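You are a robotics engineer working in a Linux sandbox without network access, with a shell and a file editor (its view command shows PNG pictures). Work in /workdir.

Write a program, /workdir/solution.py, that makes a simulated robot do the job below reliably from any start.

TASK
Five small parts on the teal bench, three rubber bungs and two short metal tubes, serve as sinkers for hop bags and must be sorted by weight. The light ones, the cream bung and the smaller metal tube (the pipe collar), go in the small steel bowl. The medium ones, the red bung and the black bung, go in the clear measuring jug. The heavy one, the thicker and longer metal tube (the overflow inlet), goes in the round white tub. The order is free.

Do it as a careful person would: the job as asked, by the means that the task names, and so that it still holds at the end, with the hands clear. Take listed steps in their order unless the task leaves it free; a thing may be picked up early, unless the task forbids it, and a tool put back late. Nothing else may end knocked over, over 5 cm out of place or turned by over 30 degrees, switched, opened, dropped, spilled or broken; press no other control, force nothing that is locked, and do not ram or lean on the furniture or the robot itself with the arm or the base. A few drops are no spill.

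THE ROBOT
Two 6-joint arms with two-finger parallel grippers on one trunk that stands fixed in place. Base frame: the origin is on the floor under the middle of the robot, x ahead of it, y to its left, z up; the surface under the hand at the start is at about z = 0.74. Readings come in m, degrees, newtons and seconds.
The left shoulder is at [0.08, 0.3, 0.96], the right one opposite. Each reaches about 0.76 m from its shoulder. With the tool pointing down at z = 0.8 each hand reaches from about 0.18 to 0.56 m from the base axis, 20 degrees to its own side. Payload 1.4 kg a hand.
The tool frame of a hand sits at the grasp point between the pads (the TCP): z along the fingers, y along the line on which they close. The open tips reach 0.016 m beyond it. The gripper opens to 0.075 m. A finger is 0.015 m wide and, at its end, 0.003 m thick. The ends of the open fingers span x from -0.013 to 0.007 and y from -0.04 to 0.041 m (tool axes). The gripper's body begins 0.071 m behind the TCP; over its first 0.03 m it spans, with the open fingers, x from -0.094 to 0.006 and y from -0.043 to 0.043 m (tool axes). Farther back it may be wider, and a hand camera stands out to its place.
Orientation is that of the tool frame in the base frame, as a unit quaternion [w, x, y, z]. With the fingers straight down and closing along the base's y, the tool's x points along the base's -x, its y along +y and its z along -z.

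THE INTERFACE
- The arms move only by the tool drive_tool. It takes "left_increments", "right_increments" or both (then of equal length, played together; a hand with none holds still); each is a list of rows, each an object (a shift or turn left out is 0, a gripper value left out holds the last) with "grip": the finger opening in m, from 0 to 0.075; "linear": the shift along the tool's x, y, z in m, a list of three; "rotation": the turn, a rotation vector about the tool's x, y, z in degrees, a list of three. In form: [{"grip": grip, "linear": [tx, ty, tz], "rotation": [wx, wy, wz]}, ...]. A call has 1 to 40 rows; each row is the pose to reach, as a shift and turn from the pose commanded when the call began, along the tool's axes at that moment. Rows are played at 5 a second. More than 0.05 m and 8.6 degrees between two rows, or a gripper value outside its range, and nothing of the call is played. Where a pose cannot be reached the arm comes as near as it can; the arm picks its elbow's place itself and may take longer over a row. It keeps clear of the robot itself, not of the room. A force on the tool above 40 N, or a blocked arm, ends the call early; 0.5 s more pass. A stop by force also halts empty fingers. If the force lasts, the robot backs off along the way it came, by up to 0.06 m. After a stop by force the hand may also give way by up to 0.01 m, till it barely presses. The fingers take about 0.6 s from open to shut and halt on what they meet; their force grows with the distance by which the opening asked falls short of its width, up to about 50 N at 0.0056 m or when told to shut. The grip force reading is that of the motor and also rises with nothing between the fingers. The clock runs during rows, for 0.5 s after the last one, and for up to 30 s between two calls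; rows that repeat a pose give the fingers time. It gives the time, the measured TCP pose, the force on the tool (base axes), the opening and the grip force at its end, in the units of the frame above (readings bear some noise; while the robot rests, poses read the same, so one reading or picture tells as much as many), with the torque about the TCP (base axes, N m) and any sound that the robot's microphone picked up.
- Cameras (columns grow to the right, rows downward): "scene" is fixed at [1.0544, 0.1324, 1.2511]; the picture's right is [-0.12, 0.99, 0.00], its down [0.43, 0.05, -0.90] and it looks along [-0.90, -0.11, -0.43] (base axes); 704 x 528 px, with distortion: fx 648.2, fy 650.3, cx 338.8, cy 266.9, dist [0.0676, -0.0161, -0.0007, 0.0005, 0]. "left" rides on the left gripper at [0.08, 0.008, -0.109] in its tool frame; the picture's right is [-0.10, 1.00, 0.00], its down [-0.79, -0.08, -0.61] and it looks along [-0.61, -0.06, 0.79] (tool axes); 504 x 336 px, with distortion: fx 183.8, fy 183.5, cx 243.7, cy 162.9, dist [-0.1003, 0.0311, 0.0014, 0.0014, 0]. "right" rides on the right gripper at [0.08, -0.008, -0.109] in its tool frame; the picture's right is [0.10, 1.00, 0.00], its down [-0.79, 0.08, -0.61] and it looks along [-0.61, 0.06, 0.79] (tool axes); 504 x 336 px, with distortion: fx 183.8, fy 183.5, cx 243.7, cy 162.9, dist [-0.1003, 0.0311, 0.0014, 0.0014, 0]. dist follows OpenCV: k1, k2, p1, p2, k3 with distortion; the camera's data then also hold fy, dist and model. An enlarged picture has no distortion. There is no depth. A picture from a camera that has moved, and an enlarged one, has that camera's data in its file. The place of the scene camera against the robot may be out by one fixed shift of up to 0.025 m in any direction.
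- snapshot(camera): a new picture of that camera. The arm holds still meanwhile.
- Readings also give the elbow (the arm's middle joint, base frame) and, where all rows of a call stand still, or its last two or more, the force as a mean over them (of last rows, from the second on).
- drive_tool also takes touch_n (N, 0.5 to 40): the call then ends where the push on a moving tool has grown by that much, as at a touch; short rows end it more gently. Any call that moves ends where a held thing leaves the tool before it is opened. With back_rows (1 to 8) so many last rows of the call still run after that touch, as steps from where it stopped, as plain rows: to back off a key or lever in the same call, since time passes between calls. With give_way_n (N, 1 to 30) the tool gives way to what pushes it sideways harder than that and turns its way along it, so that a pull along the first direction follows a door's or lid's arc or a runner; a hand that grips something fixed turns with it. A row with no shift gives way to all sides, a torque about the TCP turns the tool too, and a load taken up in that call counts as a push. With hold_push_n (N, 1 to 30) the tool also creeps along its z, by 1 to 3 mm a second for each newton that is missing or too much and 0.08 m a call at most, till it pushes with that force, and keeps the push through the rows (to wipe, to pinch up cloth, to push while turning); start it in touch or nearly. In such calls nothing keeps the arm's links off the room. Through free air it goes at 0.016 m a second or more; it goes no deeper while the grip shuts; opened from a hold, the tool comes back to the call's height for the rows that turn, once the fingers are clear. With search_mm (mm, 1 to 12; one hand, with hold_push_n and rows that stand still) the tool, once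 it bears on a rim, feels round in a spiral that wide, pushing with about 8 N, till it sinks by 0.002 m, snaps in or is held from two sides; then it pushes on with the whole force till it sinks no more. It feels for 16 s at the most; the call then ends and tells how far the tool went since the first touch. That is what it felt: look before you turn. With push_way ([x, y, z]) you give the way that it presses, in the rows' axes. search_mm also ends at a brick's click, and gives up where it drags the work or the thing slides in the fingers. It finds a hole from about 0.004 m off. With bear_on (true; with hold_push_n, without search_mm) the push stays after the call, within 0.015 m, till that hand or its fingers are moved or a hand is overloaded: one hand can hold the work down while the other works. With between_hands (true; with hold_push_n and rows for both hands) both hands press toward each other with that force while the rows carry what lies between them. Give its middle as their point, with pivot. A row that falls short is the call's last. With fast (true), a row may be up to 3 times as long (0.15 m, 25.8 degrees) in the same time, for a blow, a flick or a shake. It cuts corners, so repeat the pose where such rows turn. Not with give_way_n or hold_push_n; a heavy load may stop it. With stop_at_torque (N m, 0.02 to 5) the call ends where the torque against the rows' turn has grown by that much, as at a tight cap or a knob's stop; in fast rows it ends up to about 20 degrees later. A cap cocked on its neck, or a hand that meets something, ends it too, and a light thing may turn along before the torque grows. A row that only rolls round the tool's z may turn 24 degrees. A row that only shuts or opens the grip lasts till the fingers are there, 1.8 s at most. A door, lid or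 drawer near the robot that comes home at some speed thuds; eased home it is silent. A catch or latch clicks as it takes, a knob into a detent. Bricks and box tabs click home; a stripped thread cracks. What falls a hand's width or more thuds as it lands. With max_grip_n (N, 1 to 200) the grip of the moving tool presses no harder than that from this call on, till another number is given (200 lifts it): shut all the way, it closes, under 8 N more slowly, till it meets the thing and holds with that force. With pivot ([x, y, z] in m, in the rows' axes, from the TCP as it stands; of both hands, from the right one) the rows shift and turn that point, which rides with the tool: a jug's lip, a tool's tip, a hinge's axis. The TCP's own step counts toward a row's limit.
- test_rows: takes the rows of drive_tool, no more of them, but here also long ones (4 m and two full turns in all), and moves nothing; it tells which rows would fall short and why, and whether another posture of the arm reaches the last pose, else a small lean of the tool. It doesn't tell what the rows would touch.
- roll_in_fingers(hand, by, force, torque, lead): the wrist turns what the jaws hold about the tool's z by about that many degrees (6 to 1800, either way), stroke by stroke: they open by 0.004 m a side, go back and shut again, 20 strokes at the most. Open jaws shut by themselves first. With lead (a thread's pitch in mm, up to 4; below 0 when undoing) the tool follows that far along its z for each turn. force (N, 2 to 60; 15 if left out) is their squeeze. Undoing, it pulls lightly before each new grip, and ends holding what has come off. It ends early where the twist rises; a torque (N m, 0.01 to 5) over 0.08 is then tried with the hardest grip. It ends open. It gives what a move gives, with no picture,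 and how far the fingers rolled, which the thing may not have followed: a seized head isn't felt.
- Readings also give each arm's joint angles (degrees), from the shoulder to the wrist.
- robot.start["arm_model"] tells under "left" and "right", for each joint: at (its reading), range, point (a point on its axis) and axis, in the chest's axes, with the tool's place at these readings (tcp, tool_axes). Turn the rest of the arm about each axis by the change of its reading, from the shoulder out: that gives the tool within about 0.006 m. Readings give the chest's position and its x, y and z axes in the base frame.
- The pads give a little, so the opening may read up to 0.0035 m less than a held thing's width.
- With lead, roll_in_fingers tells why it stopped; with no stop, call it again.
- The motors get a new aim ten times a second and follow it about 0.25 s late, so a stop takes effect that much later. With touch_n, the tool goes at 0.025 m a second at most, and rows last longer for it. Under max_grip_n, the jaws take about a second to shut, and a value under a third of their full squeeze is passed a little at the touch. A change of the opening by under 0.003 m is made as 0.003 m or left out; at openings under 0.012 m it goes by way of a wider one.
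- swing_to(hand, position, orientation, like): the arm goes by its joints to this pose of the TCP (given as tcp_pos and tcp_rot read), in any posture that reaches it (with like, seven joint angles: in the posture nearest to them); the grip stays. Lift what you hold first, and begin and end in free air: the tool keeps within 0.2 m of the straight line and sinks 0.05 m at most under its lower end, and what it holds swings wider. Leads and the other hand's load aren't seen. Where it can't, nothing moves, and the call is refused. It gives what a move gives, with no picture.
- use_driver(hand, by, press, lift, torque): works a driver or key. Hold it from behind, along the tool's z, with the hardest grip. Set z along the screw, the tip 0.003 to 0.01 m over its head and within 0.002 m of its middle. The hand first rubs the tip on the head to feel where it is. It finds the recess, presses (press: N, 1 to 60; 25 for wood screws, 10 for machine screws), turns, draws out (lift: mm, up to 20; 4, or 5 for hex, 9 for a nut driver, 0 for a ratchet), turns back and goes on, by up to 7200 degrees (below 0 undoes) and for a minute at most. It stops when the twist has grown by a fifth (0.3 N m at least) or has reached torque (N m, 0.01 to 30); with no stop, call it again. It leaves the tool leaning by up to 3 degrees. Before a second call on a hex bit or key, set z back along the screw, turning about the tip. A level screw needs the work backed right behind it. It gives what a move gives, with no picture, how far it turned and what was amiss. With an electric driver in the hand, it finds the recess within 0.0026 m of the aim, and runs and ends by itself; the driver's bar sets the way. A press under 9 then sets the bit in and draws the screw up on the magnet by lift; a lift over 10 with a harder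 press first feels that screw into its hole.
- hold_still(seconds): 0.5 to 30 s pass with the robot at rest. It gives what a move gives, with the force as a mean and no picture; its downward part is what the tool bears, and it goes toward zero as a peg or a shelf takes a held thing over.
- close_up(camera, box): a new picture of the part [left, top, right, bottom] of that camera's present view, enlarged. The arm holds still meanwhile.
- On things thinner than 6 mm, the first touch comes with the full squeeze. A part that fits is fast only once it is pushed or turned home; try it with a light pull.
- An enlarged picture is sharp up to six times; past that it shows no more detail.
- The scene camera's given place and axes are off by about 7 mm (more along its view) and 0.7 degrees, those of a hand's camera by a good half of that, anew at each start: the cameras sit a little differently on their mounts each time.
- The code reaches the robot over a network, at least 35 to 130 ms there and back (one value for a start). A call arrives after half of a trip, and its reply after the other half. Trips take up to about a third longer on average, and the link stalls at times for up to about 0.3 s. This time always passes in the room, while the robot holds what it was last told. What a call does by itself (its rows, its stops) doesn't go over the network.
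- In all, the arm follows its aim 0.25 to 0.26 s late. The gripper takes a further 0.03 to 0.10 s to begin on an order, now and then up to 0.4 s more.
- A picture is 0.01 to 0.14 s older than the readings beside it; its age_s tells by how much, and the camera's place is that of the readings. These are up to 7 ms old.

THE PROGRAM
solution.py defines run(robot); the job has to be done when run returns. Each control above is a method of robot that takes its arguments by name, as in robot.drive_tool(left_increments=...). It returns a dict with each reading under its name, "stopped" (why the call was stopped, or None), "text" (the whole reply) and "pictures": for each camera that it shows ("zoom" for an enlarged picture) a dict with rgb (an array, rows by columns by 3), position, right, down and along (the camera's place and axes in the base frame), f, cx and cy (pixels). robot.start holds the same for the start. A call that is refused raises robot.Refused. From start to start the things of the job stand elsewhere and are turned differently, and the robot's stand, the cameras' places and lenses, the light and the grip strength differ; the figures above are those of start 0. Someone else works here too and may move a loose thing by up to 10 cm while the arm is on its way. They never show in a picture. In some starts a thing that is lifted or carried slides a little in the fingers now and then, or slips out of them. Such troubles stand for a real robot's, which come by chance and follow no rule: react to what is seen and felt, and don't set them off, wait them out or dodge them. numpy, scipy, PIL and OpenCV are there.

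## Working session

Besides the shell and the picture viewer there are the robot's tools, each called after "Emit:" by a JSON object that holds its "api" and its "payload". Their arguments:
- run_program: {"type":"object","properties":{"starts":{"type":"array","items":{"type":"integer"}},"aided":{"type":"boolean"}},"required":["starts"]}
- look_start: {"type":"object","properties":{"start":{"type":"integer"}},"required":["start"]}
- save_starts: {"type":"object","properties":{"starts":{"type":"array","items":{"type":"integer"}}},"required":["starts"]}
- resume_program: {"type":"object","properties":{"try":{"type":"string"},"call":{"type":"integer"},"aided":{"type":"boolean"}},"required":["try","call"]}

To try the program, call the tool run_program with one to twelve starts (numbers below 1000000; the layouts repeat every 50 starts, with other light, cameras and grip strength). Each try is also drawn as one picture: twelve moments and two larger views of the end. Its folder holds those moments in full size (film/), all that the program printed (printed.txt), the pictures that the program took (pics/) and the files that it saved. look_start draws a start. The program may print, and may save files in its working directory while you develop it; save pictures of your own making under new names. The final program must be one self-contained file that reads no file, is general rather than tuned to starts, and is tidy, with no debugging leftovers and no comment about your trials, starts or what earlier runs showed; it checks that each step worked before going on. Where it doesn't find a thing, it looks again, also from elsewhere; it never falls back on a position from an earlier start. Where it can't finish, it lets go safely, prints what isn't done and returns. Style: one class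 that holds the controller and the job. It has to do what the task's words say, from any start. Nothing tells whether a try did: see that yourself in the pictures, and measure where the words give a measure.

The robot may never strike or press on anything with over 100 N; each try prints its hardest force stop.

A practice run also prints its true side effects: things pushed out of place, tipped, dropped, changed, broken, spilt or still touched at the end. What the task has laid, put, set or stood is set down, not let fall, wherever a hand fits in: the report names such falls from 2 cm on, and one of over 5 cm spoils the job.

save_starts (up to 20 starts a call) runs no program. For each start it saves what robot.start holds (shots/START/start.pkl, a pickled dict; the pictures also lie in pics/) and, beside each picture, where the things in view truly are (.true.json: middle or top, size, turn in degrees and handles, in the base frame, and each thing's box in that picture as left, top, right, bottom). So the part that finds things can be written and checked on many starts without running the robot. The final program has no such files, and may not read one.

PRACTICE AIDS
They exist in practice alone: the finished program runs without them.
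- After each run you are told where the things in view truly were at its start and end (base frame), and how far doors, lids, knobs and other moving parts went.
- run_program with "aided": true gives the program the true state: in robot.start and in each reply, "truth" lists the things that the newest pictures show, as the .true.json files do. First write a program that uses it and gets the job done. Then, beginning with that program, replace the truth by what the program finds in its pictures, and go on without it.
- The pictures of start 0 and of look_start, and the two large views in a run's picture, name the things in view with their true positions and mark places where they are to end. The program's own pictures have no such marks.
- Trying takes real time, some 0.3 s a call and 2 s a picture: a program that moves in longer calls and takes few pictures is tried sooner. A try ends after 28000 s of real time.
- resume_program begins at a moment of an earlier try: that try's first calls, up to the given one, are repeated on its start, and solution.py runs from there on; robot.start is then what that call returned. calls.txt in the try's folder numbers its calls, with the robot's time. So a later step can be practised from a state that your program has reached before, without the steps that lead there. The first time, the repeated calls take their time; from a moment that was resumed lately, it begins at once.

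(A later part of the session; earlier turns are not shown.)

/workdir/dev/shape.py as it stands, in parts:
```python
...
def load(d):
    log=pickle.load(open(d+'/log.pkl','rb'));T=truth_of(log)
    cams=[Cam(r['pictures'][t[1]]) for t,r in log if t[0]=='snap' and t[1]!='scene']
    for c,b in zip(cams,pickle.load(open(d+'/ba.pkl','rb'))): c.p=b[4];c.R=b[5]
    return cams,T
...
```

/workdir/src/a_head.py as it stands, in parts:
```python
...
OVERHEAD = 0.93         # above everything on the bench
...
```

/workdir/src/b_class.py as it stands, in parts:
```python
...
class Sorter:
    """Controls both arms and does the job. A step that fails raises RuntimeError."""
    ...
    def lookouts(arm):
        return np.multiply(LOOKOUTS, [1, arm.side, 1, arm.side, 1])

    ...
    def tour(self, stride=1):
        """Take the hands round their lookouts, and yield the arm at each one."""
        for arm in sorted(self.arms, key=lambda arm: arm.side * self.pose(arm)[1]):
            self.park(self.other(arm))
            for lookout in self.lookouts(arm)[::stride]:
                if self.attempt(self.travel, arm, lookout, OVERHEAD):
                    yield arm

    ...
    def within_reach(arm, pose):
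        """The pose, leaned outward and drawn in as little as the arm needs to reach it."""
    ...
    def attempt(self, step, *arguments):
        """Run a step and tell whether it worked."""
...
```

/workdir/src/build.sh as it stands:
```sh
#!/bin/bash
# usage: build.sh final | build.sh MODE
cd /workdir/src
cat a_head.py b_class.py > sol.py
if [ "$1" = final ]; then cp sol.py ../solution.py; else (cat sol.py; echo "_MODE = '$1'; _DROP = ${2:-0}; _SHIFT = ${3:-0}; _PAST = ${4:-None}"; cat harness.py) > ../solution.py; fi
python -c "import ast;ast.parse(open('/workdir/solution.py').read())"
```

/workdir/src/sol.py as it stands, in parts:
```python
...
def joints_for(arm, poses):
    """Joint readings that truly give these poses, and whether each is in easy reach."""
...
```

Emit:
{"api": "run_program", "payload": {"starts": [220,258,263,273,276,251], "aided": true}}

```text
start 220: the program ran to its end; ended at 330 s after 283 calls; force stops 0; side effects: none; picture: runs/026_start220/film.png
truly, at the start (base frame, m): pipe collar middle [0.41, 0.22, 0.749], turned -90.0 degrees; weighing bowl middle [0.576, 0.36, 0.763], turned -15.0 degrees; rubber bung middle [0.355, 0.094, 0.754], turned 21.0 degrees; rubber bung middle [0.292, -0.06, 0.754], turned 58.0 degrees; measuring jug middle [0.579, 0.057, 0.812], turned 111.0 degrees; rubber bung middle [0.367, -0.039, 0.754], turned -127.0 degrees; overflow inlet middle [0.4, -0.19, 0.753], turned -90.0 degrees; grist tub middle [0.555, -0.228, 0.783], turned 88.0 degrees; yeast glass middle [0.695, -0.36, 0.79], turned -90.0 degrees; teaspoon middle [0.57, -0.52, 0.747], turned -85.0 degrees; lid middle [0.725, -0.16, 0.829], turned -83.0 degrees; hop jar middle [0.725, -0.16, 0.786], turned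 -83.0 degrees; crown cap middle [0.74, -0.49, 0.743], turned -90.0 degrees; crown cap middle [0.74, -0.55, 0.743], turned -90.0 degrees; grain scoop middle [0.765, 0.08, 0.761], turned -87.0 degrees
truly, at the end (base frame, m): pipe collar middle [0.577, 0.379, 0.756], turned -90.0 degrees; weighing bowl middle [0.576, 0.359, 0.763], turned -15.0 degrees; rubber bung middle [0.576, 0.342, 0.761], turned 51.0 degrees; measuring jug middle [0.582, 0.054, 0.812], turned 111.0 degrees; grist tub middle [0.555, -0.228, 0.783], turned 88.0 degrees; teaspoon middle [0.57, -0.52, 0.747], turned -85.0 degrees; middle bench drawer middle [0.45, -0.24, 0.628], slid to 0.0 (shut 0.0, open 0.34); left bench drawer middle [0.45, 0.21, 0.628], slid to 0.0 (shut 0.0, open 0.34); yeast glass middle [0.695, -0.36, 0.79], turned -90.0 degrees
truly, parts that move: middle bench drawer slides from 0 (shut) to 340 (open) mm: 0 at the start, 0 to 0 on the way, 0 at the end; left bench drawer slides from 0 (shut) to 340 (open) mm: 0 at the start, 0 to 0 on the way, 0 at the end; kitchen scale tare button slides from 0 (shut) to 2 (open) mm: -0 at the start, -0 to -0 on the way, -0 at the end
Setback: the left arm has no clear way.
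calls 284 clock 330.0 cpu 68

start 258: the program ran to its end; ended at 360 s after 296 calls; force stops 0; side effects: none; picture: runs/026_start258/film.png
truly, at the start (base frame, m): pipe collar middle [0.36, 0.27, 0.749], turned -90.0 degrees; weighing bowl middle [0.486, 0.377, 0.763], turned -109.0 degrees; rubber bung middle [0.427, 0.132, 0.754], turned 144.0 degrees; rubber bung middle [0.348, 0.012, 0.754], turned 3.0 degrees; measuring jug middle [0.575, 0.06, 0.812], turned 0.0 degrees; rubber bung middle [0.233, 0.1, 0.754], turned 93.0 degrees; overflow inlet middle [0.35, -0.14, 0.753], turned -90.0 degrees; grist tub middle [0.504, -0.142, 0.783], turned -116.0 degrees; teaspoon middle [0.52, -0.47, 0.747], turned -85.0 degrees; yeast glass middle [0.645, -0.31, 0.79], turned -90.0 degrees; lid middle [0.675, -0.11, 0.829], turned -83.0 degrees; hop jar middle [0.675, -0.11, 0.786], turned -83.0 degrees; grain scoop middle [0.715, 0.13, 0.761], turned -87.0 degrees; lid middle [0.6, -0.64, 0.859], turned -102.0 degrees; malt jar middle [0.6, -0.64, 0.801], turned -102.0 degrees; kitchen scale tare button middle [0.764, -0.125, 0.759], slid to -0.0 (shut 0.0, open 0.002)
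truly, at the end (base frame, m): pipe collar middle [0.481, 0.394, 0.756], turned -77.0 degrees; weighing bowl middle [0.486, 0.377, 0.763], turned -109.0 degrees; rubber bung middle [0.49, 0.361, 0.761], turned -171.0 degrees; measuring jug middle [0.576, 0.059, 0.812], turned 0.0 degrees; overflow inlet middle [0.511, -0.144, 0.757], turned -75.0 degrees; grist tub middle [0.512, -0.143, 0.783], turned -114.0 degrees; teaspoon middle [0.52, -0.47, 0.747], turned -85.0 degrees; lid middle [0.6, -0.64, 0.859], turned -102.0 degrees; yeast glass middle [0.645, -0.31, 0.79], turned -90.0 degrees; malt jar middle [0.6, -0.64, 0.801], turned -102.0 degrees
truly, parts that move: kitchen scale tare button slides from 0 (shut) to 2 (open) mm: -0 at the start, -0 to -0 on the way, -0 at the end; left bench drawer slides from 0 (shut) to 340 (open) mm: 0 at the start, 0 to 0 on the way, 0 at the end; middle bench drawer slides from 0 (shut) to 340 (open) mm: 0 at the start, 0 to 0 on the way, 0 at the end; right bench drawer slides from 0 (shut) to 340 (open) mm: 0 at the start, 0 to 0 on the way, 0 at the end
calls 297 clock 360.1 cpu 66

start 263: the program ran to its end; ended at 338 s after 301 calls; force stops 0; side effects: none; picture: runs/026_start263/film.png
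truly, at the start (base frame, m): pipe collar middle [0.36, 0.27, 0.749], turned -90.0 degrees; weighing bowl middle [0.46, 0.392, 0.763], turned 0.0 degrees; rubber bung middle [0.304, 0.211, 0.754], turned 74.0 degrees; rubber bung middle [0.429, 0.032, 0.754], turned 40.0 degrees; measuring jug middle [0.599, 0.115, 0.812], turned 91.0 degrees; rubber bung middle [0.431, 0.126, 0.754], turned 95.0 degrees; overflow inlet middle [0.35, -0.14, 0.753], turned -90.0 degrees; grist tub middle [0.514, -0.117, 0.783], turned 98.0 degrees; left bench drawer middle [0.4, 0.26, 0.628], slid to 0.0 (shut 0.0, open 0.34); teaspoon middle [0.52, -0.47, 0.747], turned -85.0 degrees; yeast glass middle [0.645, -0.31, 0.79], turned -90.0 degrees; middle bench drawer middle [0.4, -0.19, 0.628], slid to 0.0 (shut 0.0, open 0.34); lid middle [0.675, -0.11, 0.829], turned -83.0 degrees; hop jar middle [0.675, -0.11, 0.786], turned -83.0 degrees; grain scoop middle [0.715, 0.13, 0.761], turned -87.0 degrees; lid middle [0.6, -0.64, 0.859], turned -102.0 degrees
truly, at the end (base frame, m): pipe collar middle [0.455, 0.412, 0.756], turned -76.0 degrees; weighing bowl middle [0.46, 0.392, 0.763], turned 0.0 degrees; rubber bung middle [0.461, 0.375, 0.761], turned 104.0 degrees; measuring jug middle [0.605, 0.113, 0.812], turned 91.0 degrees; overflow inlet middle [0.514, -0.117, 0.757], turned -75.0 degrees; grist tub middle [0.514, -0.117, 0.783], turned 98.0 degrees; teaspoon middle [0.52, -0.47, 0.747], turned -85.0 degrees; left bench drawer middle [0.4, 0.26, 0.628], slid to 0.0 (shut 0.0, open 0.34); lid middle [0.6, -0.64, 0.859], turned -102.0 degrees; middle bench drawer middle [0.4, -0.19, 0.628], slid to 0.0 (shut 0.0, open 0.34); yeast glass middle [0.645, -0.31, 0.79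], turned -90.0 degrees; malt jar middle [0.6, -0.64, 0.801], turned -102.0 degrees
truly, parts that move: left bench drawer slides from 0 (shut) to 340 (open) mm: 0 at the start, 0 to 0 on the way, 0 at the end; middle bench drawer slides from 0 (shut) to 340 (open) mm: 0 at the start, 0 to 0 on the way, 0 at the end; kitchen scale tare button slides from 0 (shut) to 2 (open) mm: -0 at the start, -0 to -0 on the way, -0 at the end
calls 302 clock 337.5 cpu 68

start 273: the program ran to its end; ended at 370 s after 297 calls; force stops 0; side effects: none; picture: runs/026_start273/film.png
truly, at the start (base frame, m): pipe collar middle [0.41, 0.27, 0.749], turned -90.0 degrees; weighing bowl middle [0.603, 0.305, 0.763], turned -4.0 degrees; rubber bung middle [0.322, 0.142, 0.754], turned -106.0 degrees; rubber bung middle [0.438, -0.023, 0.754], turned 49.0 degrees; measuring jug middle [0.62, 0.097, 0.812], turned 67.0 degrees; rubber bung middle [0.459, 0.111, 0.754], turned 140.0 degrees; overflow inlet middle [0.4, -0.14, 0.753], turned -90.0 degrees; grist tub middle [0.502, -0.262, 0.783], turned 8.0 degrees; teaspoon middle [0.57, -0.47, 0.747], turned -85.0 degrees; yeast glass middle [0.695, -0.31, 0.79], turned -90.0 degrees; lid middle [0.725, -0.11, 0.829], turned -83.0 degrees; hop jar middle [0.725, -0.11, 0.786], turned -83.0 degrees; crown cap middle [0.74, -0.5, 0.743], turned -90.0 degrees; lid middle [0.65, -0.64, 0.859], turned -102.0 degrees; grain scoop middle [0.765, 0.13, 0.761], turned -87.0 degrees; malt jar middle [0.65, -0.64, 0.801], turned -102.0 degrees
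truly, at the end (base frame, m): pipe collar middle [0.604, 0.325, 0.756], turned -90.0 degrees; weighing bowl middle [0.603, 0.305, 0.763], turned -4.0 degrees; rubber bung middle [0.602, 0.288, 0.761], turned -75.0 degrees; measuring jug middle [0.625, 0.096, 0.812], turned 68.0 degrees; grist tub middle [0.502, -0.262, 0.783], turned 8.0 degrees; teaspoon middle [0.57, -0.47, 0.747], turned -85.0 degrees; left bench drawer middle [0.45, 0.26, 0.628], slid to 0.0 (shut 0.0, open 0.34); right bench drawer middle [0.45, -0.64, 0.628], slid to 0.0 (shut 0.0, open 0.34); middle bench drawer middle [0.45, -0.19, 0.628], slid to 0.0 (shut 0.0, open 0.34); lid middle [0.65, -0.64, 0.859], turned -102.0 degrees
truly, parts that move: middle bench drawer slides from 0 (shut) to 340 (open) mm: 0 at the start, 0 to 0 on the way, 0 at the end; left bench drawer slides from 0 (shut) to 340 (open) mm: 0 at the start, 0 to 0 on the way, 0 at the end; right bench drawer slides from 0 (shut) to 340 (open) mm: 0 at the start, 0 to 0 on the way, 0 at the end; kitchen scale tare button slides from 0 (shut) to 2 (open) mm: -0 at the start, -0 to -0 on the way, -0 at the end
calls 298 clock 370.2 cpu 69

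start 276: the program ran to its end; ended at 358 s after 306 calls; force stops 0; side effects: none; picture: runs/026_start276/film.png
truly, at the start (base frame, m): pipe collar middle [0.41, 0.22, 0.749], turned -90.0 degrees; weighing bowl middle [0.638, 0.359, 0.763], turned 172.0 degrees; rubber bung middle [0.419, 0.093, 0.754], turned -104.0 degrees; rubber bung middle [0.436, -0.115, 0.754], turned -176.0 degrees; measuring jug middle [0.61, 0.033, 0.812], turned 15.0 degrees; rubber bung middle [0.402, 0.008, 0.754], turned 26.0 degrees; overflow inlet middle [0.4, -0.19, 0.753], turned -90.0 degrees; grist tub middle [0.543, -0.242, 0.783], turned -167.0 degrees; middle bench drawer middle [0.45, -0.24, 0.628], slid to 0.0 (shut 0.0, open 0.34); left bench drawer middle [0.45, 0.21, 0.628], slid to 0.0 (shut 0.0, open 0.34); yeast glass middle [0.695, -0.36, 0.79], turned -90.0 degrees; teaspoon middle [0.57, -0.52, 0.747], turned -85.0 degrees; lid middle [0.725, -0.16, 0.829], turned -83.0 degrees; hop jar middle [0.725, -0.16, 0.786], turned -83.0 degrees; crown cap middle [0.74, -0.55, 0.743], turned -90.0 degrees; grain scoop middle [0.765, 0.08, 0.761], turned -87.0 degrees
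truly, at the end (base frame, m): pipe collar middle [0.639, 0.38, 0.756], turned -90.0 degrees; weighing bowl middle [0.638, 0.359, 0.763], turned 172.0 degrees; rubber bung middle [0.641, 0.343, 0.761], turned -75.0 degrees; measuring jug middle [0.612, 0.032, 0.812], turned 15.0 degrees; grist tub middle [0.543, -0.242, 0.783], turned -167.0 degrees; teaspoon middle [0.57, -0.52, 0.747], turned -85.0 degrees; middle bench drawer middle [0.45, -0.24, 0.628], slid to 0.0 (shut 0.0, open 0.34); left bench drawer middle [0.45, 0.21, 0.628], slid to 0.0 (shut 0.0, open 0.34); yeast glass middle [0.695, -0.36, 0.79], turned -90.0 degrees
truly, parts that move: middle bench drawer slides from 0 (shut) to 340 (open) mm: 0 at the start, 0 to 0 on the way, 0 at the end; left bench drawer slides from 0 (shut) to 340 (open) mm: 0 at the start, 0 to 0 on the way, 0 at the end; kitchen scale tare button slides from 0 (shut) to 2 (open) mm: -0 at the start, -0 to -0 on the way, -0 at the end
calls 307 clock 358.2 cpu 71

start 251: the program ran to its end; ended at 332 s after 287 calls; force stops 0; side effects: none; picture: runs/026_start251/film.png
truly, at the start (base frame, m): pipe collar middle [0.41, 0.17, 0.749], turned -90.0 degrees; weighing bowl middle [0.515, 0.28, 0.763], turned -92.0 degrees; rubber bung middle [0.354, 0.027, 0.754], turned 31.0 degrees; rubber bung middle [0.323, -0.137, 0.754], turned -56.0 degrees; measuring jug middle [0.586, -0.045, 0.812], turned 67.0 degrees; rubber bung middle [0.421, -0.066, 0.754], turned 79.0 degrees; overflow inlet middle [0.4, -0.24, 0.753], turned -90.0 degrees; grist tub middle [0.538, -0.355, 0.783], turned 99.0 degrees; middle bench drawer middle [0.45, -0.29, 0.628], slid to 0.0 (shut 0.0, open 0.34);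 left bench drawer middle [0.45, 0.16, 0.628], slid to 0.0 (shut 0.0, open 0.34); yeast glass middle [0.695, -0.41, 0.79], turned -90.0 degrees; lid middle [0.725, -0.21, 0.829], turned -83.0 degrees; hop jar middle [0.725, -0.21, 0.786], turned -83.0 degrees; teaspoon middle [0.57, -0.57, 0.747], turned -85.0 degrees; kitchen scale tare button middle [0.814, -0.225, 0.759], slid to -0.0 (shut 0.0, open 0.002)
truly, at the end (base frame, m): pipe collar middle [0.515, 0.259, 0.756], turned -90.0 degrees; weighing bowl middle [0.515, 0.28, 0.763], turned -91.0 degrees; rubber bung middle [0.516, 0.296, 0.761], turned 76.0 degrees; measuring jug middle [0.589, -0.042, 0.812], turned 68.0 degrees; overflow inlet middle [0.538, -0.356, 0.757], turned -90.0 degrees; grist tub middle [0.538, -0.355, 0.783], turned 99.0 degrees; middle bench drawer middle [0.45, -0.29, 0.628], slid to 0.0 (shut 0.0, open 0.34); teaspoon middle [0.57, -0.57, 0.747], turned -85.0 degrees; yeast glass middle [0.695, -0.41, 0.79], turned -90.0 degrees; left bench drawer middle [0.45, 0.16, 0.628], slid to 0.0 (shut 0.0, open 0.34)
truly, parts that move: middle bench drawer slides from 0 (shut) to 340 (open) mm: 0 at the start, 0 to 0 on the way, 0 at the end; left bench drawer slides from 0 (shut) to 340 (open) mm: 0 at the start, 0 to 0 on the way, 0 at the end; kitchen scale tare button slides from 0 (shut) to 2 (open) mm: -0 at the start, -0 to -0 on the way, -0 at the end
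calls 288 clock 332.1 cpu 65
```

```bash
cd /workdir; grep -n -B14 -A6 '!!' runs/026_start220/trace.txt | cut -c1-200; echo ------; grep -A32 'choose_arm === overflow' runs/026_start258/trace.txt | cut -c1-200
```

```text
------
[125 t= 158.8] choose_arm === overflow inlet [ 0.35  -0.141 -1.051] lying right pitch 15.0 (0.1s)
[128 t= 163.9] grip 0.075 -> 0.075 0.0N (0.0s)
[131 t= 168.2] look r [ 0.341 -0.143  0.93  -0.302 19.917] stray 0.7mm 0.14 tied | white*+1,-2 steel.+0,+0 measu*-0,-2 black.+0,-1 red*+0,-2 overf*-0,-1 (0.7s)
[132 t= 168.2] plan_grasp [ 0.344 -0.141  0.76  -0.847 20.   ] hover 0.820 open 0.052 cost 0.5 (0.0s)
[133 t= 171.1] grip 0.052 -> 0.0522 0.0N (0.0s)
[136 t= 173.3] look r [ 0.345 -0.139  0.824 -0.823 20.481] stray 0.7mm 0.10 tied | white.+1,-2 steel.+0,+0 measu.-0,-2 black.+0,-1 red*+0,-1 overf*-0,-1 (0.6s)
[137 t= 173.3] plan_grasp [ 0.344 -0.141  0.76  -0.703 20.   ] hover 0.820 open 0.052 cost 0.5 (0.0s)
[144 t= 181.4] descend off [-0.2 -0.3 -1.4 -0.  -0.1] F [-0.3, 0.5, 0.5] elbow 130.2 (0.1s)
[145 t= 181.4] look r [ 0.344 -0.141  0.758 -0.697 19.911] stray 0.2mm 0.29 tied | white.+1,-2 steel.+0,+0 measu.-0,-2 black.+0,-1 red.+0,-1 overf*-0,-1 (0.4s)
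[146 t= 181.4] plan_grasp [ 0.344 -0.141  0.76  -0.469 20.   ] hover 0.820 open 0.052 cost 0.5 (0.0s)
[147 t= 184.4] grip 0.000 -> 0.0265 29.1N (0.0s)
[148 t= 186.0]       in hand overflow inlet [1. 1. 1.] w 0.0265 [0.344, -0.143, 0.784] 91
[149 t= 186.0] look r [ 0.339 -0.144  0.79  -0.66  18.939] stray 0.1mm 0.18 tied | white.+1,-2 steel.+0,+0 measu.-0,-2 black.+0,-1 red*+0,-0 (0.5s)
[150 t= 186.0] look l [ 0.291  0.422  0.96  -4.975 10.721] stray 0.8mm 0.09 tied | white.+1,-2 steel*+0,+0 measu*-1,-2 black*+0,-1 red*+0,-0 (0.7s)
[150 t= 186.0]    INJECTED SHIFT white tub [ 0.035 -0.074]
[151 t= 186.0] plan_release [ 0.535 -0.22   0.765 15.    20.   ] hover 0.880 open 0.035 cost 76.1 (0.4s)
[153 t= 192.1]       truth white tub [0.504, -0.142, 0.783] -> [0.512, -0.143, 0.783] -114.0 0
[154 t= 192.1] search white tub views 1 within 0.12 score 0.51 [ 0.51  -0.145  0.   ] upright (0.0s)
[154 t= 192.1] look r [ 0.535 -0.218  0.89  14.639 20.919] stray 1.2mm 0.13 tied | white*-2,-2 steel.+0,+0 measu*-1,-2 black.+0,-1 red.+0,-0 (0.4s)
[155 t= 192.1] plan_release [ 0.504 -0.146  0.765 15.    20.   ] hover 0.880 open 0.035 cost 77.6 (0.4s)
[158 t= 195.2] search white tub views 2 within 0.012 score 0.69 [ 0.511 -0.145  0.   ] upright (0.0s)
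[158 t= 195.2] look r [ 0.505 -0.148  0.871 15.392 18.742] stray 1.0mm 0.28 tied | white*-1,-2 steel.+0,+0 measu*-0,-2 black.+0,-1 red.+0,-0 (0.4s)
[159 t= 195.2] plan_release [ 0.506 -0.146  0.765 15.    20.   ] hover 0.880 open 0.035 cost 76.1 (0.4s)
[169 t= 206.8] descend off [ 0.1 -0.3  0.8 -0.   0.1] F [0.5, 0.5, 1.8] elbow 87.8 (0.1s)
[170 t= 206.8] search white tub views 3 within 0.012 score 0.59 [ 0.512 -0.145  0.   ] upright (0.0s)
[170 t= 206.8] look r [ 0.505 -0.147  0.766 14.984 20.048] stray 0.6mm 0.16 tied | white*+0,-2 steel.+0,+0 measu.-0,-2 black.+0,-1 red.+0,-0 (0.4s)
[171 t= 206.8] plan_release [ 0.506 -0.146  0.765 15.    20.   ] hover 0.880 open 0.035 cost 76.1 (0.4s)
[172 t= 209.0] grip 0.000 -> 0.0265 29.4N (0.0s)
[173 t= 210.5]       truth overflow inlet [0.511, -0.144, 0.759] -> [0.511, -0.144, 0.757] -75.0 90
[173 t= 210.5] grip 0.035 -> 0.0354 0.1N (0.0s)
[175 t= 212.4] search white tub views 4 within 0.012 score 0.67 [ 0.512 -0.145  0.   ] upright (0.0s)
[175 t= 212.4] look r [ 0.503 -0.148  0.866 15.    18.564] stray 0.8mm 0.20 tied | white*+0,-2 steel.+0,+0 measu*-0,-2 black.+0,-1 red.+0,-0 (0.4s)
[175 t= 212.4] search overflow inlet views 1 within 0.15 score 0.18 [ 0.608 -0.23  16.814] lying (0.1s)
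```

```bash
cd /workdir; grep -n -B3 -A3 'test_rows' runs/026_start220/trace.txt | cut -c1-260 | head -50; grep -E 'FREE|\?' runs/026_start220/trace.txt | cut -c1-200; tail -22 runs/026_start220/trace.txt | cut -c1-200
```

```text
[203 t= 236.4] look l [  0.593   0.043   0.957 -30.339  50.923] stray 0.0mm 0.00 FREE | white*+2,-3 steel.+4,+2 measu.+2,-0 red.+2,-1 (0.3s)
[219 t= 250.5] look l [  0.594   0.04    0.92  -29.854  49.085] stray 0.8mm 0.19 FREE | white*+2,-3 steel.+4,+2 measu*+0,+2 red.+2,-1 (0.3s)
[247 t= 281.5] look l [  0.594   0.033   0.965 -30.266  55.901] stray 0.0mm 0.00 FREE | white*+2,-5 steel.+4,+2 measu*+2,+0 (0.3s)
[263 t= 296.1] look l [  0.599   0.036   0.923 -29.763  54.512] stray 0.0mm 0.00 FREE | white*+2,-7 steel.+4,+2 measu.+2,+0 (0.3s)
[247 t= 281.5] look l [  0.594   0.033   0.965 -30.266  55.901] stray 0.0mm 0.00 FREE | white*+2,-5 steel.+4,+2 measu*+2,+0 (0.3s)
[248 t= 281.5] plan_release [  0.597   0.037   0.877 -30.     55.   ] hover 0.949 open 0.051 cost 88.0 (0.5s)
[257 t= 291.0] descend off [ 0.2 -0.  -0.9  0.1  0.1] F [1.2, -0.6, 0.5] elbow 78.2 (0.1s)
[258 t= 291.0] look l [  0.597   0.036   0.875 -29.877  55.058] stray 0.6mm 0.14 tied | white.+2,-5 steel.+4,+2 measu*+2,+0 (0.3s)
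[259 t= 291.0] plan_release [  0.597   0.036   0.877 -30.     55.   ] hover 0.949 open 0.051 cost 88.0 (0.5s)
[260 t= 293.2] grip 0.000 -> 0.0365 28.4N (0.0s)
[261 t= 294.6]       truth red bung [0.6, 0.034, 0.87] -> [0.615, 0.027, 0.787] 88.0 4
[261 t= 294.6] grip 0.051 -> 0.0505 0.0N (0.0s)
[263 t= 296.1] look l [  0.599   0.036   0.923 -29.763  54.512] stray 0.0mm 0.00 FREE | white*+2,-7 steel.+4,+2 measu.+2,+0 (0.3s)
[263 t= 296.1] search red bung views 1 within 0.15 score -inf [ 0.603  0.033 30.218] upright (0.0s)
[267 t= 301.5] look l [ 0.36   0.299  0.953 -0.252  0.7  ] stray 0.7mm 0.29 tied | white*+3,-7 steel*+4,+2 measu*+3,-0 (0.8s)
[270 t= 305.3] look l [  0.469   0.103   0.975 -28.944  30.329] stray 0.9mm 0.18 tied | white*+3,-6 steel.+4,+2 measu*+3,-0 (0.6s)
[275 t= 312.5] look r [ 0.358 -0.303  0.951  0.39   0.313] stray 1.0mm 0.18 tied | white*+3,-4 steel.+4,+2 measu*+3,-0 (0.8s)
[278 t= 316.4] look r [ 0.472 -0.101  0.968 29.264 29.814] stray 0.7mm 0.19 tied | white*+2,-4 steel.+4,+2 measu*+3,-0 (0.5s)
[281 t= 319.8] look r [ 0.274 -0.059  0.948 20.31  -4.473] stray 0.9mm 0.18 tied | white*+2,-4 steel.+4,+2 measu.+3,-0 (0.6s)
[281 t= 319.8] search cream bung views 5 within None score 0.17 [0.698 0.088 0.   ] upright (1.6s)
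[281 t= 319.8] search pipe collar views 5 within None score -0.51 [ 0.585 -0.57  35.241] lying (0.8s)
[281 t= 319.8] search overflow inlet views 5 within None score 0.29 [  0.74   -0.504 119.944] lying (0.9s)
[281 t= 319.8] search black bung views 5 within None score 0.07 [0.642 0.411 0.   ] upright (1.1s)
[281 t= 319.8] search red bung views 5 within None score -0.39 [0.496 0.569 0.   ] inverted (0.9s)
[281 t= 319.8] inspect ok (9.1s)
[283 t= 330.0] cpu 67.745946316
```

```bash
cd /workdir; cat src/replay.py; head -3 runs/026_start220/trace.txt | cut -c1-250; grep -A3 calibrate runs/026_start220/trace.txt | cut -c1-250 | head
```

```text
"""Feed a logged run back to the program: checks that it makes the same calls; reports peak memory."""
import sys,pickle,tracemalloc,time,numpy as np,resource
sys.path.insert(0,'/workdir/src');import sol
class R:
    class Refused(Exception): pass
    def __init__(s,log): s.log=log;s.i=0;s.start=log[0][2];s.worst=0
    def __getattr__(s,name):
        def call(**kw):
            s.i+=1;n,k,r=s.log[s.i]
            assert n==name and k.keys()==kw.keys(),(s.i,n,name)
            for key in kw:
                if key.endswith('increments'):
                    assert len(k[key])==len(kw[key]),(s.i,'rows')
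                    for a,b in zip(k[key],kw[key]):
                        if 'linear' in a: s.worst=max(s.worst,np.abs(np.subtract(a['linear'],b['linear'])).max())
            return r
        return call
peak={};cpu={}
def wrap(name):
    f=getattr(sol.Sorter,name)
    def g(*a,**k):
        base=tracemalloc.get_traced_memory()[0];tracemalloc.reset_peak();t=time.process_time();r=f(*a,**k)
        peak[name]=max(peak.get(name,0),round((tracemalloc.get_traced_memory()[1]-base)/1e6));cpu[name]=round(cpu.get(name,0)+time.process_time()-t,1);return r
    setattr(sol.Sorter,name,g)
if '-m' in sys.argv:
    for n in 'search tie plan_release plan_grasp routes'.split(): wrap(n)
for d in sys.argv[1:]:
    if d=='-m': continue
    r=R(pickle.load(open(f'/workdir/runs/{d}/log.pkl','rb')))
    if '-m' in sys.argv: tracemalloc.start()
    t=time.process_time()
    try: sol.run(r);print(d,'same calls',r.i,len(r.log)-1,'worst %.2g'%r.worst,'cpu %.0f'%(time.process_time()-t))
    except AssertionError as e: print(d,'diverged',e,'worst %.2g'%r.worst)
    print('   peak MB',peak,'cpu',cpu,'kept',round(tracemalloc.get_traced_memory()[0]/1e6),'maxrss',resource.getrusage(0).ru_maxrss//1000)
[ 40 t=  48.3] search white tub views 14 within None score 0.76 [ 0.558 -0.231  0.   ] upright (0.1s)
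[ 40 t=  48.3] search steel bowl views 14 within None score 0.92 [0.579 0.361 0.   ] upright (0.1s)
[ 40 t=  48.3] search measuring jug views 14 within None score 0.69 [0.587 0.042 0.   ] upright (0.2s)
[ 40 t=  48.3] calibrate left tips 2 dq [-0.3  0.4 -0.7 -5.3  0.1  1.1] mount [ 1.5  1.3 -1.5] right tips 2 dq [-0.5  0.4 -0.5  2.  -0.8 -3.9] mount [ 0.7 -0.4 -4.7]
   white.+3,-3 steel.+3,+1 measu.+3,-1 black.+1,-0 red.+2,-0 cream.+2,+0 overf.+2,-1 pipe.+3,+1
   white tub[ 0.558 -0.231  0.   ] steel bowl[0.579 0.361 0.   ] measuring jug[0.587 0.042 0.   ] black bung[ 0.368 -0.039  0.   ] red bung[ 0.294 -0.06   0.   ] cream bung[0.357 0.094 0.   ] overflow inlet[ 0.402 -0.191 -0.212] pipe collar[0.413 0.2
[ 40 t=  48.3] choose_arm === cream bung [0.357 0.094 0.   ] upright left pitch 30.0 (0.5s)
```

```bash
cd /workdir; export OMP_NUM_THREADS=1 OPENBLAS_NUM_THREADS=1; cat > /tmp/why.py <<'E'
import sys,pickle,numpy as np
sys.path.insert(0,'/workdir/src');import sol
np.set_printoptions(suppress=True,precision=2,linewidth=200)
import glob,re
# reachability of the lookouts under the fitted errors of many runs
log=pickle.load(open('/workdir/runs/026_start220/log.pkl','rb'))
class R: start=log[0][2]
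s=sol.Sorter(R())
for f in sorted(glob.glob('/workdir/runs/02[56]_*/trace.txt')):
    l=[x for x in open(f) if 'calibrate' in x][0]
    dq=[np.array(m.split(),float) for m in re.findall(r'dq \[([^\]]*)\]',l)]
    o=[]
    for a,d in zip(s.arms,dq):
        a.errors[:6]=np.radians(d)
        j,ok=sol.joints_for(a,np.r_[s.lookouts(a),[np.multiply(sol.PARK,[1,a.side,1,a.side,1])]])
        m=np.degrees(np.minimum(j-a.limits[:,0],a.limits[:,1]-j))
        o.append((m.min(1).round(0),m.argmin(1)))
    print(f[14:26],*[f'{a} {b}' for a,b in o])
print(np.degrees(s.arms[0].limits).T)
E
python /tmp/why.py
```

```text
025_start200 [15. 36. 41. 13.  9. 14. 23.] [3 3 3 3 3 3 3] [10. 30. 35.  7.  4.  9. 18.] [3 3 3 3 3 3 3]
025_start204 [15. 36. 41. 13.  9. 14. 23.] [3 3 3 3 3 3 3] [12. 33. 37.  9.  6. 11. 20.] [3 3 3 3 3 3 3]
025_start206 [12. 32. 37.  9.  6. 11. 19.] [3 3 3 3 3 3 3] [12. 32. 37.  9.  5. 11. 19.] [3 3 3 3 3 3 3]
025_start208 [12. 33. 38. 10.  6. 12. 20.] [3 3 3 3 3 3 3] [12. 33. 38. 10.  6. 11. 20.] [3 3 3 3 3 3 3]
025_start213 [12. 32. 37.  9.  6. 11. 20.] [3 3 3 3 3 3 3] [13. 33. 38. 10.  7. 12. 21.] [3 3 3 3 3 3 3]
025_start215 [11. 31. 36.  8.  4. 10. 18.] [3 3 3 3 3 3 3] [14. 34. 39. 11.  8. 13. 22.] [3 3 3 3 3 3 3]
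025_start216 [16. 36. 41. 13. 10. 15. 23.] [3 3 3 3 3 3 3] [ 9. 29. 34.  6.  3.  8. 16.] [3 3 3 3 3 3 3]
025_start220 [ 6. 26. 31.  3. -0.  5. 13.] [3 3 3 3 3 3 3] [13. 34. 39. 11.  7. 12. 21.] [3 3 3 3 3 3 3]
025_start223 [10. 31. 36.  8.  4.  9. 18.] [3 3 3 3 3 3 3] [12. 32. 37.  9.  6. 11. 20.] [3 3 3 3 3 3 3]
025_start226 [12. 33. 37.  9.  6. 11. 20.] [3 3 3 3 3 3 3] [12. 33. 38. 10.  6. 12. 20.] [3 3 3 3 3 3 3]
026_start220 [ 6. 26. 31.  3. -0.  5. 13.] [3 3 3 3 3 3 3] [13. 34. 38. 11.  7. 12. 21.] [3 3 3 3 3 3 3]
026_start251 [14. 35. 39. 11.  8. 13. 22.] [3 3 3 3 3 3 3] [15. 36. 41. 13.  9. 14. 23.] [3 3 3 3 3 3 3]
026_start258 [13. 33. 38. 10.  7. 12. 20.] [3 3 3 3 3 3 3] [12. 33. 38. 10.  6. 11. 20.] [3 3 3 3 3 3 3]
026_start263 [12. 32. 37.  9.  6. 11. 20.] [3 3 3 3 3 3 3] [13. 34. 38. 10.  7. 12. 21.] [3 3 3 3 3 3 3]
026_start273 [10. 31. 36.  8.  4.  9. 18.] [3 3 3 3 3 3 3] [12. 32. 37.  9.  6. 11. 19.] [3 3 3 3 3 3 3]
026_start276 [12. 33. 37. 10.  6. 11. 20.] [3 3 3 3 3 3 3] [13. 33. 38. 10.  6. 12. 20.] [3 3 3 3 3 3 3]
[[-142.  -82.   35.  -82.    8. -112.]
 [ 167.  112.  169.   82.  172.  112.]]
```

```bash
cd /workdir; python - <<'E'
p='src/b_class.py'
s=open(p).read()
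old='''                if self.attempt(self.travel, arm, lookout, OVERHEAD):
'''
new='''                if self.attempt(self.travel, arm, self.within_reach(arm, lookout), OVERHEAD):
'''
assert s.count(old)==1
open(p,'w').write(s.replace(old,new))
E
awk 'length>99' src/a_head.py src/b_class.py; src/build.sh final; grep -n -iE "truth|pickle|open\(|debug|trial|harness|print\(" solution.py; python -m pyflakes solution.py 2>&1 | head; wc -l solution.py; md5sum solution.py
```

```text
1230:            print(f"The {part.name} left the hand over the {vessel.name} and isn't on the bench.")
1257:            print(f"Setback: {setback}.")
1279:            print(f"Not done: the {part.name} is not in the {part.goal}.")
python3.13: No module named pyflakes
1283 solution.py
ae92465e086e811d89d4d9b2cb338e41  solution.py
```

Emit:
{"api": "run_program", "payload": {"starts": [220,307,311]}}

```text
start 220: the program ran to its end; ended at 326 s after 280 calls; force stops 0; side effects: none; picture: runs/027_start220/film.png
truly, at the start (base frame, m): pipe collar middle [0.41, 0.22, 0.749], turned -90.0 degrees; weighing bowl middle [0.576, 0.36, 0.763], turned -15.0 degrees; rubber bung middle [0.355, 0.094, 0.754], turned 21.0 degrees; rubber bung middle [0.292, -0.06, 0.754], turned 58.0 degrees; measuring jug middle [0.579, 0.057, 0.812], turned 111.0 degrees; rubber bung middle [0.367, -0.039, 0.754], turned -127.0 degrees; overflow inlet middle [0.4, -0.19, 0.753], turned -90.0 degrees; grist tub middle [0.555, -0.228, 0.783], turned 88.0 degrees; yeast glass middle [0.695, -0.36, 0.79], turned -90.0 degrees; teaspoon middle [0.57, -0.52, 0.747], turned -85.0 degrees; lid middle [0.725, -0.16, 0.829], turned -83.0 degrees; hop jar middle [0.725, -0.16, 0.786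], turned -83.0 degrees; crown cap middle [0.74, -0.49, 0.743], turned -90.0 degrees; crown cap middle [0.74, -0.55, 0.743], turned -90.0 degrees; grain scoop middle [0.765, 0.08, 0.761], turned -87.0 degrees
truly, at the end (base frame, m): pipe collar middle [0.582, 0.378, 0.756], turned -105.0 degrees; weighing bowl middle [0.576, 0.36, 0.763], turned -15.0 degrees; rubber bung middle [0.574, 0.343, 0.761], turned 56.0 degrees; measuring jug middle [0.582, 0.054, 0.812], turned 111.0 degrees; overflow inlet middle [0.556, -0.23, 0.757], turned -74.0 degrees; grist tub middle [0.555, -0.228, 0.783], turned 88.0 degrees; teaspoon middle [0.57, -0.52, 0.747], turned -85.0 degrees; middle bench drawer middle [0.45, -0.24, 0.628], slid to 0.0 (shut 0.0, open 0.34); left bench drawer middle [0.45, 0.21, 0.628], slid to 0.0 (shut 0.0, open 0.34); yeast glass middle [0.695, -0.36, 0.79], turned -90.0 degrees
truly, parts that move: middle bench drawer slides from 0 (shut) to 340 (open) mm: 0 at the start, 0 to 0 on the way, 0 at the end; left bench drawer slides from 0 (shut) to 340 (open) mm: 0 at the start, 0 to 0 on the way, 0 at the end; kitchen scale tare button slides from 0 (shut) to 2 (open) mm: -0 at the start, -0 to -0 on the way, -0 at the end

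start 307: the program ran to its end; ended at 336 s after 282 calls; force stops 0; side effects: none; picture: runs/027_start307/film.png
truly, at the start (base frame, m): pipe collar middle [0.41, 0.22, 0.749], turned -90.0 degrees; weighing bowl middle [0.635, 0.288, 0.763], turned 156.0 degrees; rubber bung middle [0.354, 0.178, 0.754], turned -170.0 degrees; rubber bung middle [0.312, -0.071, 0.754], turned -84.0 degrees; measuring jug middle [0.592, 0.022, 0.812], turned -63.0 degrees; rubber bung middle [0.34, 0.091, 0.754], turned -6.0 degrees; overflow inlet middle [0.4, -0.19, 0.753], turned -90.0 degrees; grist tub middle [0.561, -0.217, 0.783], turned -95.0 degrees; yeast glass middle [0.695, -0.36, 0.79], turned -90.0 degrees; teaspoon middle [0.57, -0.52, 0.747], turned -85.0 degrees; lid middle [0.725, -0.16, 0.829], turned -83.0 degrees; hop jar middle [0.725, -0.16, 0.786], turned -83.0 degrees
truly, at the end (base frame, m): pipe collar middle [0.634, 0.268, 0.756], turned -90.0 degrees; weighing bowl middle [0.635, 0.288, 0.763], turned 156.0 degrees; rubber bung middle [0.635, 0.304, 0.761], turned 160.0 degrees; measuring jug middle [0.593, 0.022, 0.812], turned -63.0 degrees; overflow inlet middle [0.546, -0.223, 0.757], turned -75.0 degrees; grist tub middle [0.561, -0.217, 0.783], turned -95.0 degrees; teaspoon middle [0.57, -0.52, 0.747], turned -85.0 degrees; middle bench drawer middle [0.45, -0.24, 0.628], slid to 0.0 (shut 0.0, open 0.34); left bench drawer middle [0.45, 0.21, 0.628], slid to 0.0 (shut 0.0, open 0.34); yeast glass middle [0.695, -0.36, 0.79], turned -90.0 degrees
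truly, parts that move: middle bench drawer slides from 0 (shut) to 340 (open) mm: 0 at the start, 0 to 0 on the way, 0 at the end; left bench drawer slides from 0 (shut) to 340 (open) mm: 0 at the start, 0 to 0 on the way, 0 at the end; kitchen scale tare button slides from 0 (shut) to 2 (open) mm: -0 at the start, -0 to -0 on the way, -0 at the end

start 311: the program ran to its end; ended at 329 s after 282 calls; force stops 0; side effects: none; picture: runs/027_start311/film.png
truly, at the start (base frame, m): pipe collar middle [0.31, 0.27, 0.749], turned -90.0 degrees; weighing bowl middle [0.462, 0.295, 0.763], turned 86.0 degrees; rubber bung middle [0.197, 0.155, 0.754], turned -176.0 degrees; rubber bung middle [0.221, -0.074, 0.754], turned 116.0 degrees; measuring jug middle [0.411, 0.107, 0.812], turned 56.0 degrees; rubber bung middle [0.254, 0.014, 0.754], turned -171.0 degrees; overflow inlet middle [0.3, -0.14, 0.753], turned -90.0 degrees; grist tub middle [0.488, -0.133, 0.783], turned 93.0 degrees; yeast glass middle [0.595, -0.31, 0.79], turned -90.0 degrees; teaspoon middle [0.47, -0.47, 0.747], turned -85.0 degrees; lid middle [0.625, -0.11, 0.829], turned -83.0 degrees; hop jar middle [0.625, -0.11, 0.786], turned -83.0 degrees; grain scoop middle [0.665, 0.13, 0.761], turned -87.0 degrees; lid middle [0.55, -0.64, 0.859], turned -102.0 degrees; malt jar middle [0.55, -0.64, 0.801], turned -102.0 degrees; kitchen scale tare button middle [0.714, -0.125, 0.759], slid to -0.0 (shut 0.0, open 0.002)
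truly, at the end (base frame, m): pipe collar middle [0.461, 0.313, 0.756], turned -92.0 degrees; weighing bowl middle [0.462, 0.295, 0.763], turned 86.0 degrees; rubber bung middle [0.464, 0.278, 0.761], turned 169.0 degrees; rubber bung middle [0.417, 0.086, 0.786], turned 120.0 degrees; measuring jug middle [0.412, 0.107, 0.812], turned 56.0 degrees; overflow inlet middle [0.491, -0.132, 0.757], turned -75.0 degrees; grist tub middle [0.488, -0.133, 0.783], turned 93.0 degrees; teaspoon middle [0.47, -0.47, 0.747], turned -85.0 degrees; lid middle [0.55, -0.64, 0.859], turned -102.0 degrees; yeast glass middle [0.595, -0.31, 0.79], turned -90.0 degrees; malt jar middle [0.55, -0.64, 0.801], turned -102.0 degrees; crown cap middle [0.64, -0.44, 0.743], turned -90.0 degrees; crown cap middle [0.64, -0.5, 0.743], turned -90.0 degrees
truly, parts that move: kitchen scale tare button slides from 0 (shut) to 2 (open) mm: -0 at the start, -0 to -0 on the way, -0 at the end; capper bell slides from 0 (shut) to 32 (open) mm: 0 at the start, 0 to 0 on the way, 0 at the end
```

View /workdir/runs/027_start307/film.png

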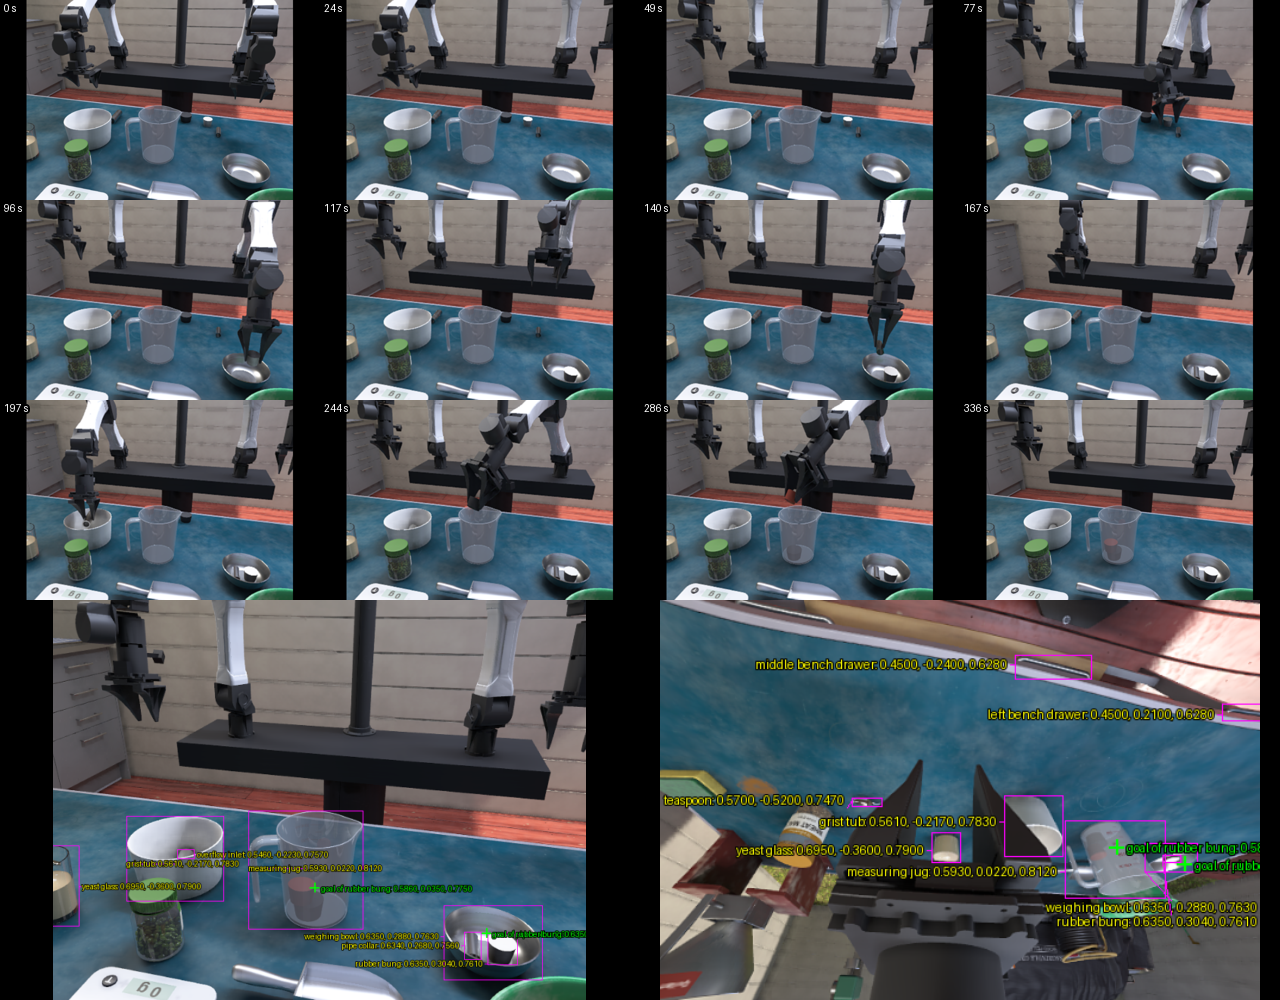

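```bash
cd /workdir; ls runs/027_start307 runs/027_start307/film; ls runs/027_start307/pics | tr '\n' ' '; tail -30 runs/027_start307/calls.txt | cut -c1-160
```

```text
runs/027_start307:
calls.txt
film
film.png
pics
printed.txt
solution.py

runs/027_start307/film:
00_0s.png
01_24s.png
02_49s.png
03_77s.png
04_96s.png
05_117s.png
06_140s.png
07_167s.png
08_197s.png
09_244s.png
10_286s.png
11_336s.png
000_left.json 000_left.png 000_right.json 000_right.png 000_scene.json 000_scene.png 003_left.json 003_left.png 006_left.json 006_left.png 010_left.json 010_left.png 013_left.json 013_left.png 017_left.json 017_left.png 020_left.json 020_left.png 026_right.json 026_right.png 029_right.json 029_right.png 033_right.json 033_right.png 036_right.json 036_right.png 040_right.json 040_right.png 043_right.json 043_right.png 052_left.json 052_left.png 057_left.json 057_left.png 067_left.json 067_left.png 071_left.json 071_left.png 072_right.json 072_right.png 078_left.json 078_left.png 093_left.json 093_left.png 094_right.json 094_right.png 100_left.json 100_left.png 105_left.json 105_left.png 110_left.json 110_left.png 118_left.json 118_left.png 123_left.json 123_left.png 124_right.json 124_right.png 129_left.json 129_left.png 139_left.json 139_left.png 140_right.json 140_right.png 146_left.json 146_left.png 154_right.json 154_right.png 159_right.json 159_right.png 170_right.json 170_right.png 174_right.json 174_right.png 175_left.json 175_left.png 180_right.json 180_right.png 194_right.json 194_right.png 199_right.json 199_right.png 207_left.json 207_left.png 212_left.json 212_left.png 220_left.json 220_left.png 225_left.json 225_left.png 226_right.json 226_right.png 230_left.json 230_left.png 241_left.json 241_left.png 246_left.json 246_left.png 252_left.json 252_left.png 257_left.json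 257_left.png 266_left.json 266_left.png 270_left.json 270_left.png 271_right.json 271_right.png 275_left.json 275_left.png 286_left.json 286_left.png 291_left.json 291_left.png 296_left.json 296_left.png 299_left.json 299_left.png 302_left.json 302_left.png 307_right.json 307_right.png 311_right.json 311_right.png 314_right.json 314_right.png 253 292.7 s drive_tool
254 292.8 s snapshot
255 293.7 s test_rows
256 294.9 s drive_tool
257 296.2 s drive_tool
258 297.7 s drive_tool
259 297.8 s snapshot
260 299.1 s drive_tool
261 299.3 s test_rows
262 303.2 s drive_tool
263 303.3 s snapshot
264 304.1 s test_rows
265 307.1 s drive_tool
266 307.2 s snapshot
267 307.8 s test_rows
268 310.6 s drive_tool
269 310.6 s snapshot
270 311.4 s test_rows
271 315.4 s drive_tool
272 315.5 s test_rows
273 317.8 s drive_tool
274 317.9 s snapshot
275 318.7 s test_rows
276 321.7 s drive_tool
277 321.8 s snapshot
278 322.4 s test_rows
279 325.1 s drive_tool
280 325.2 s snapshot
281 331.5 s test_rows
282 335.7 s drive_tool
```

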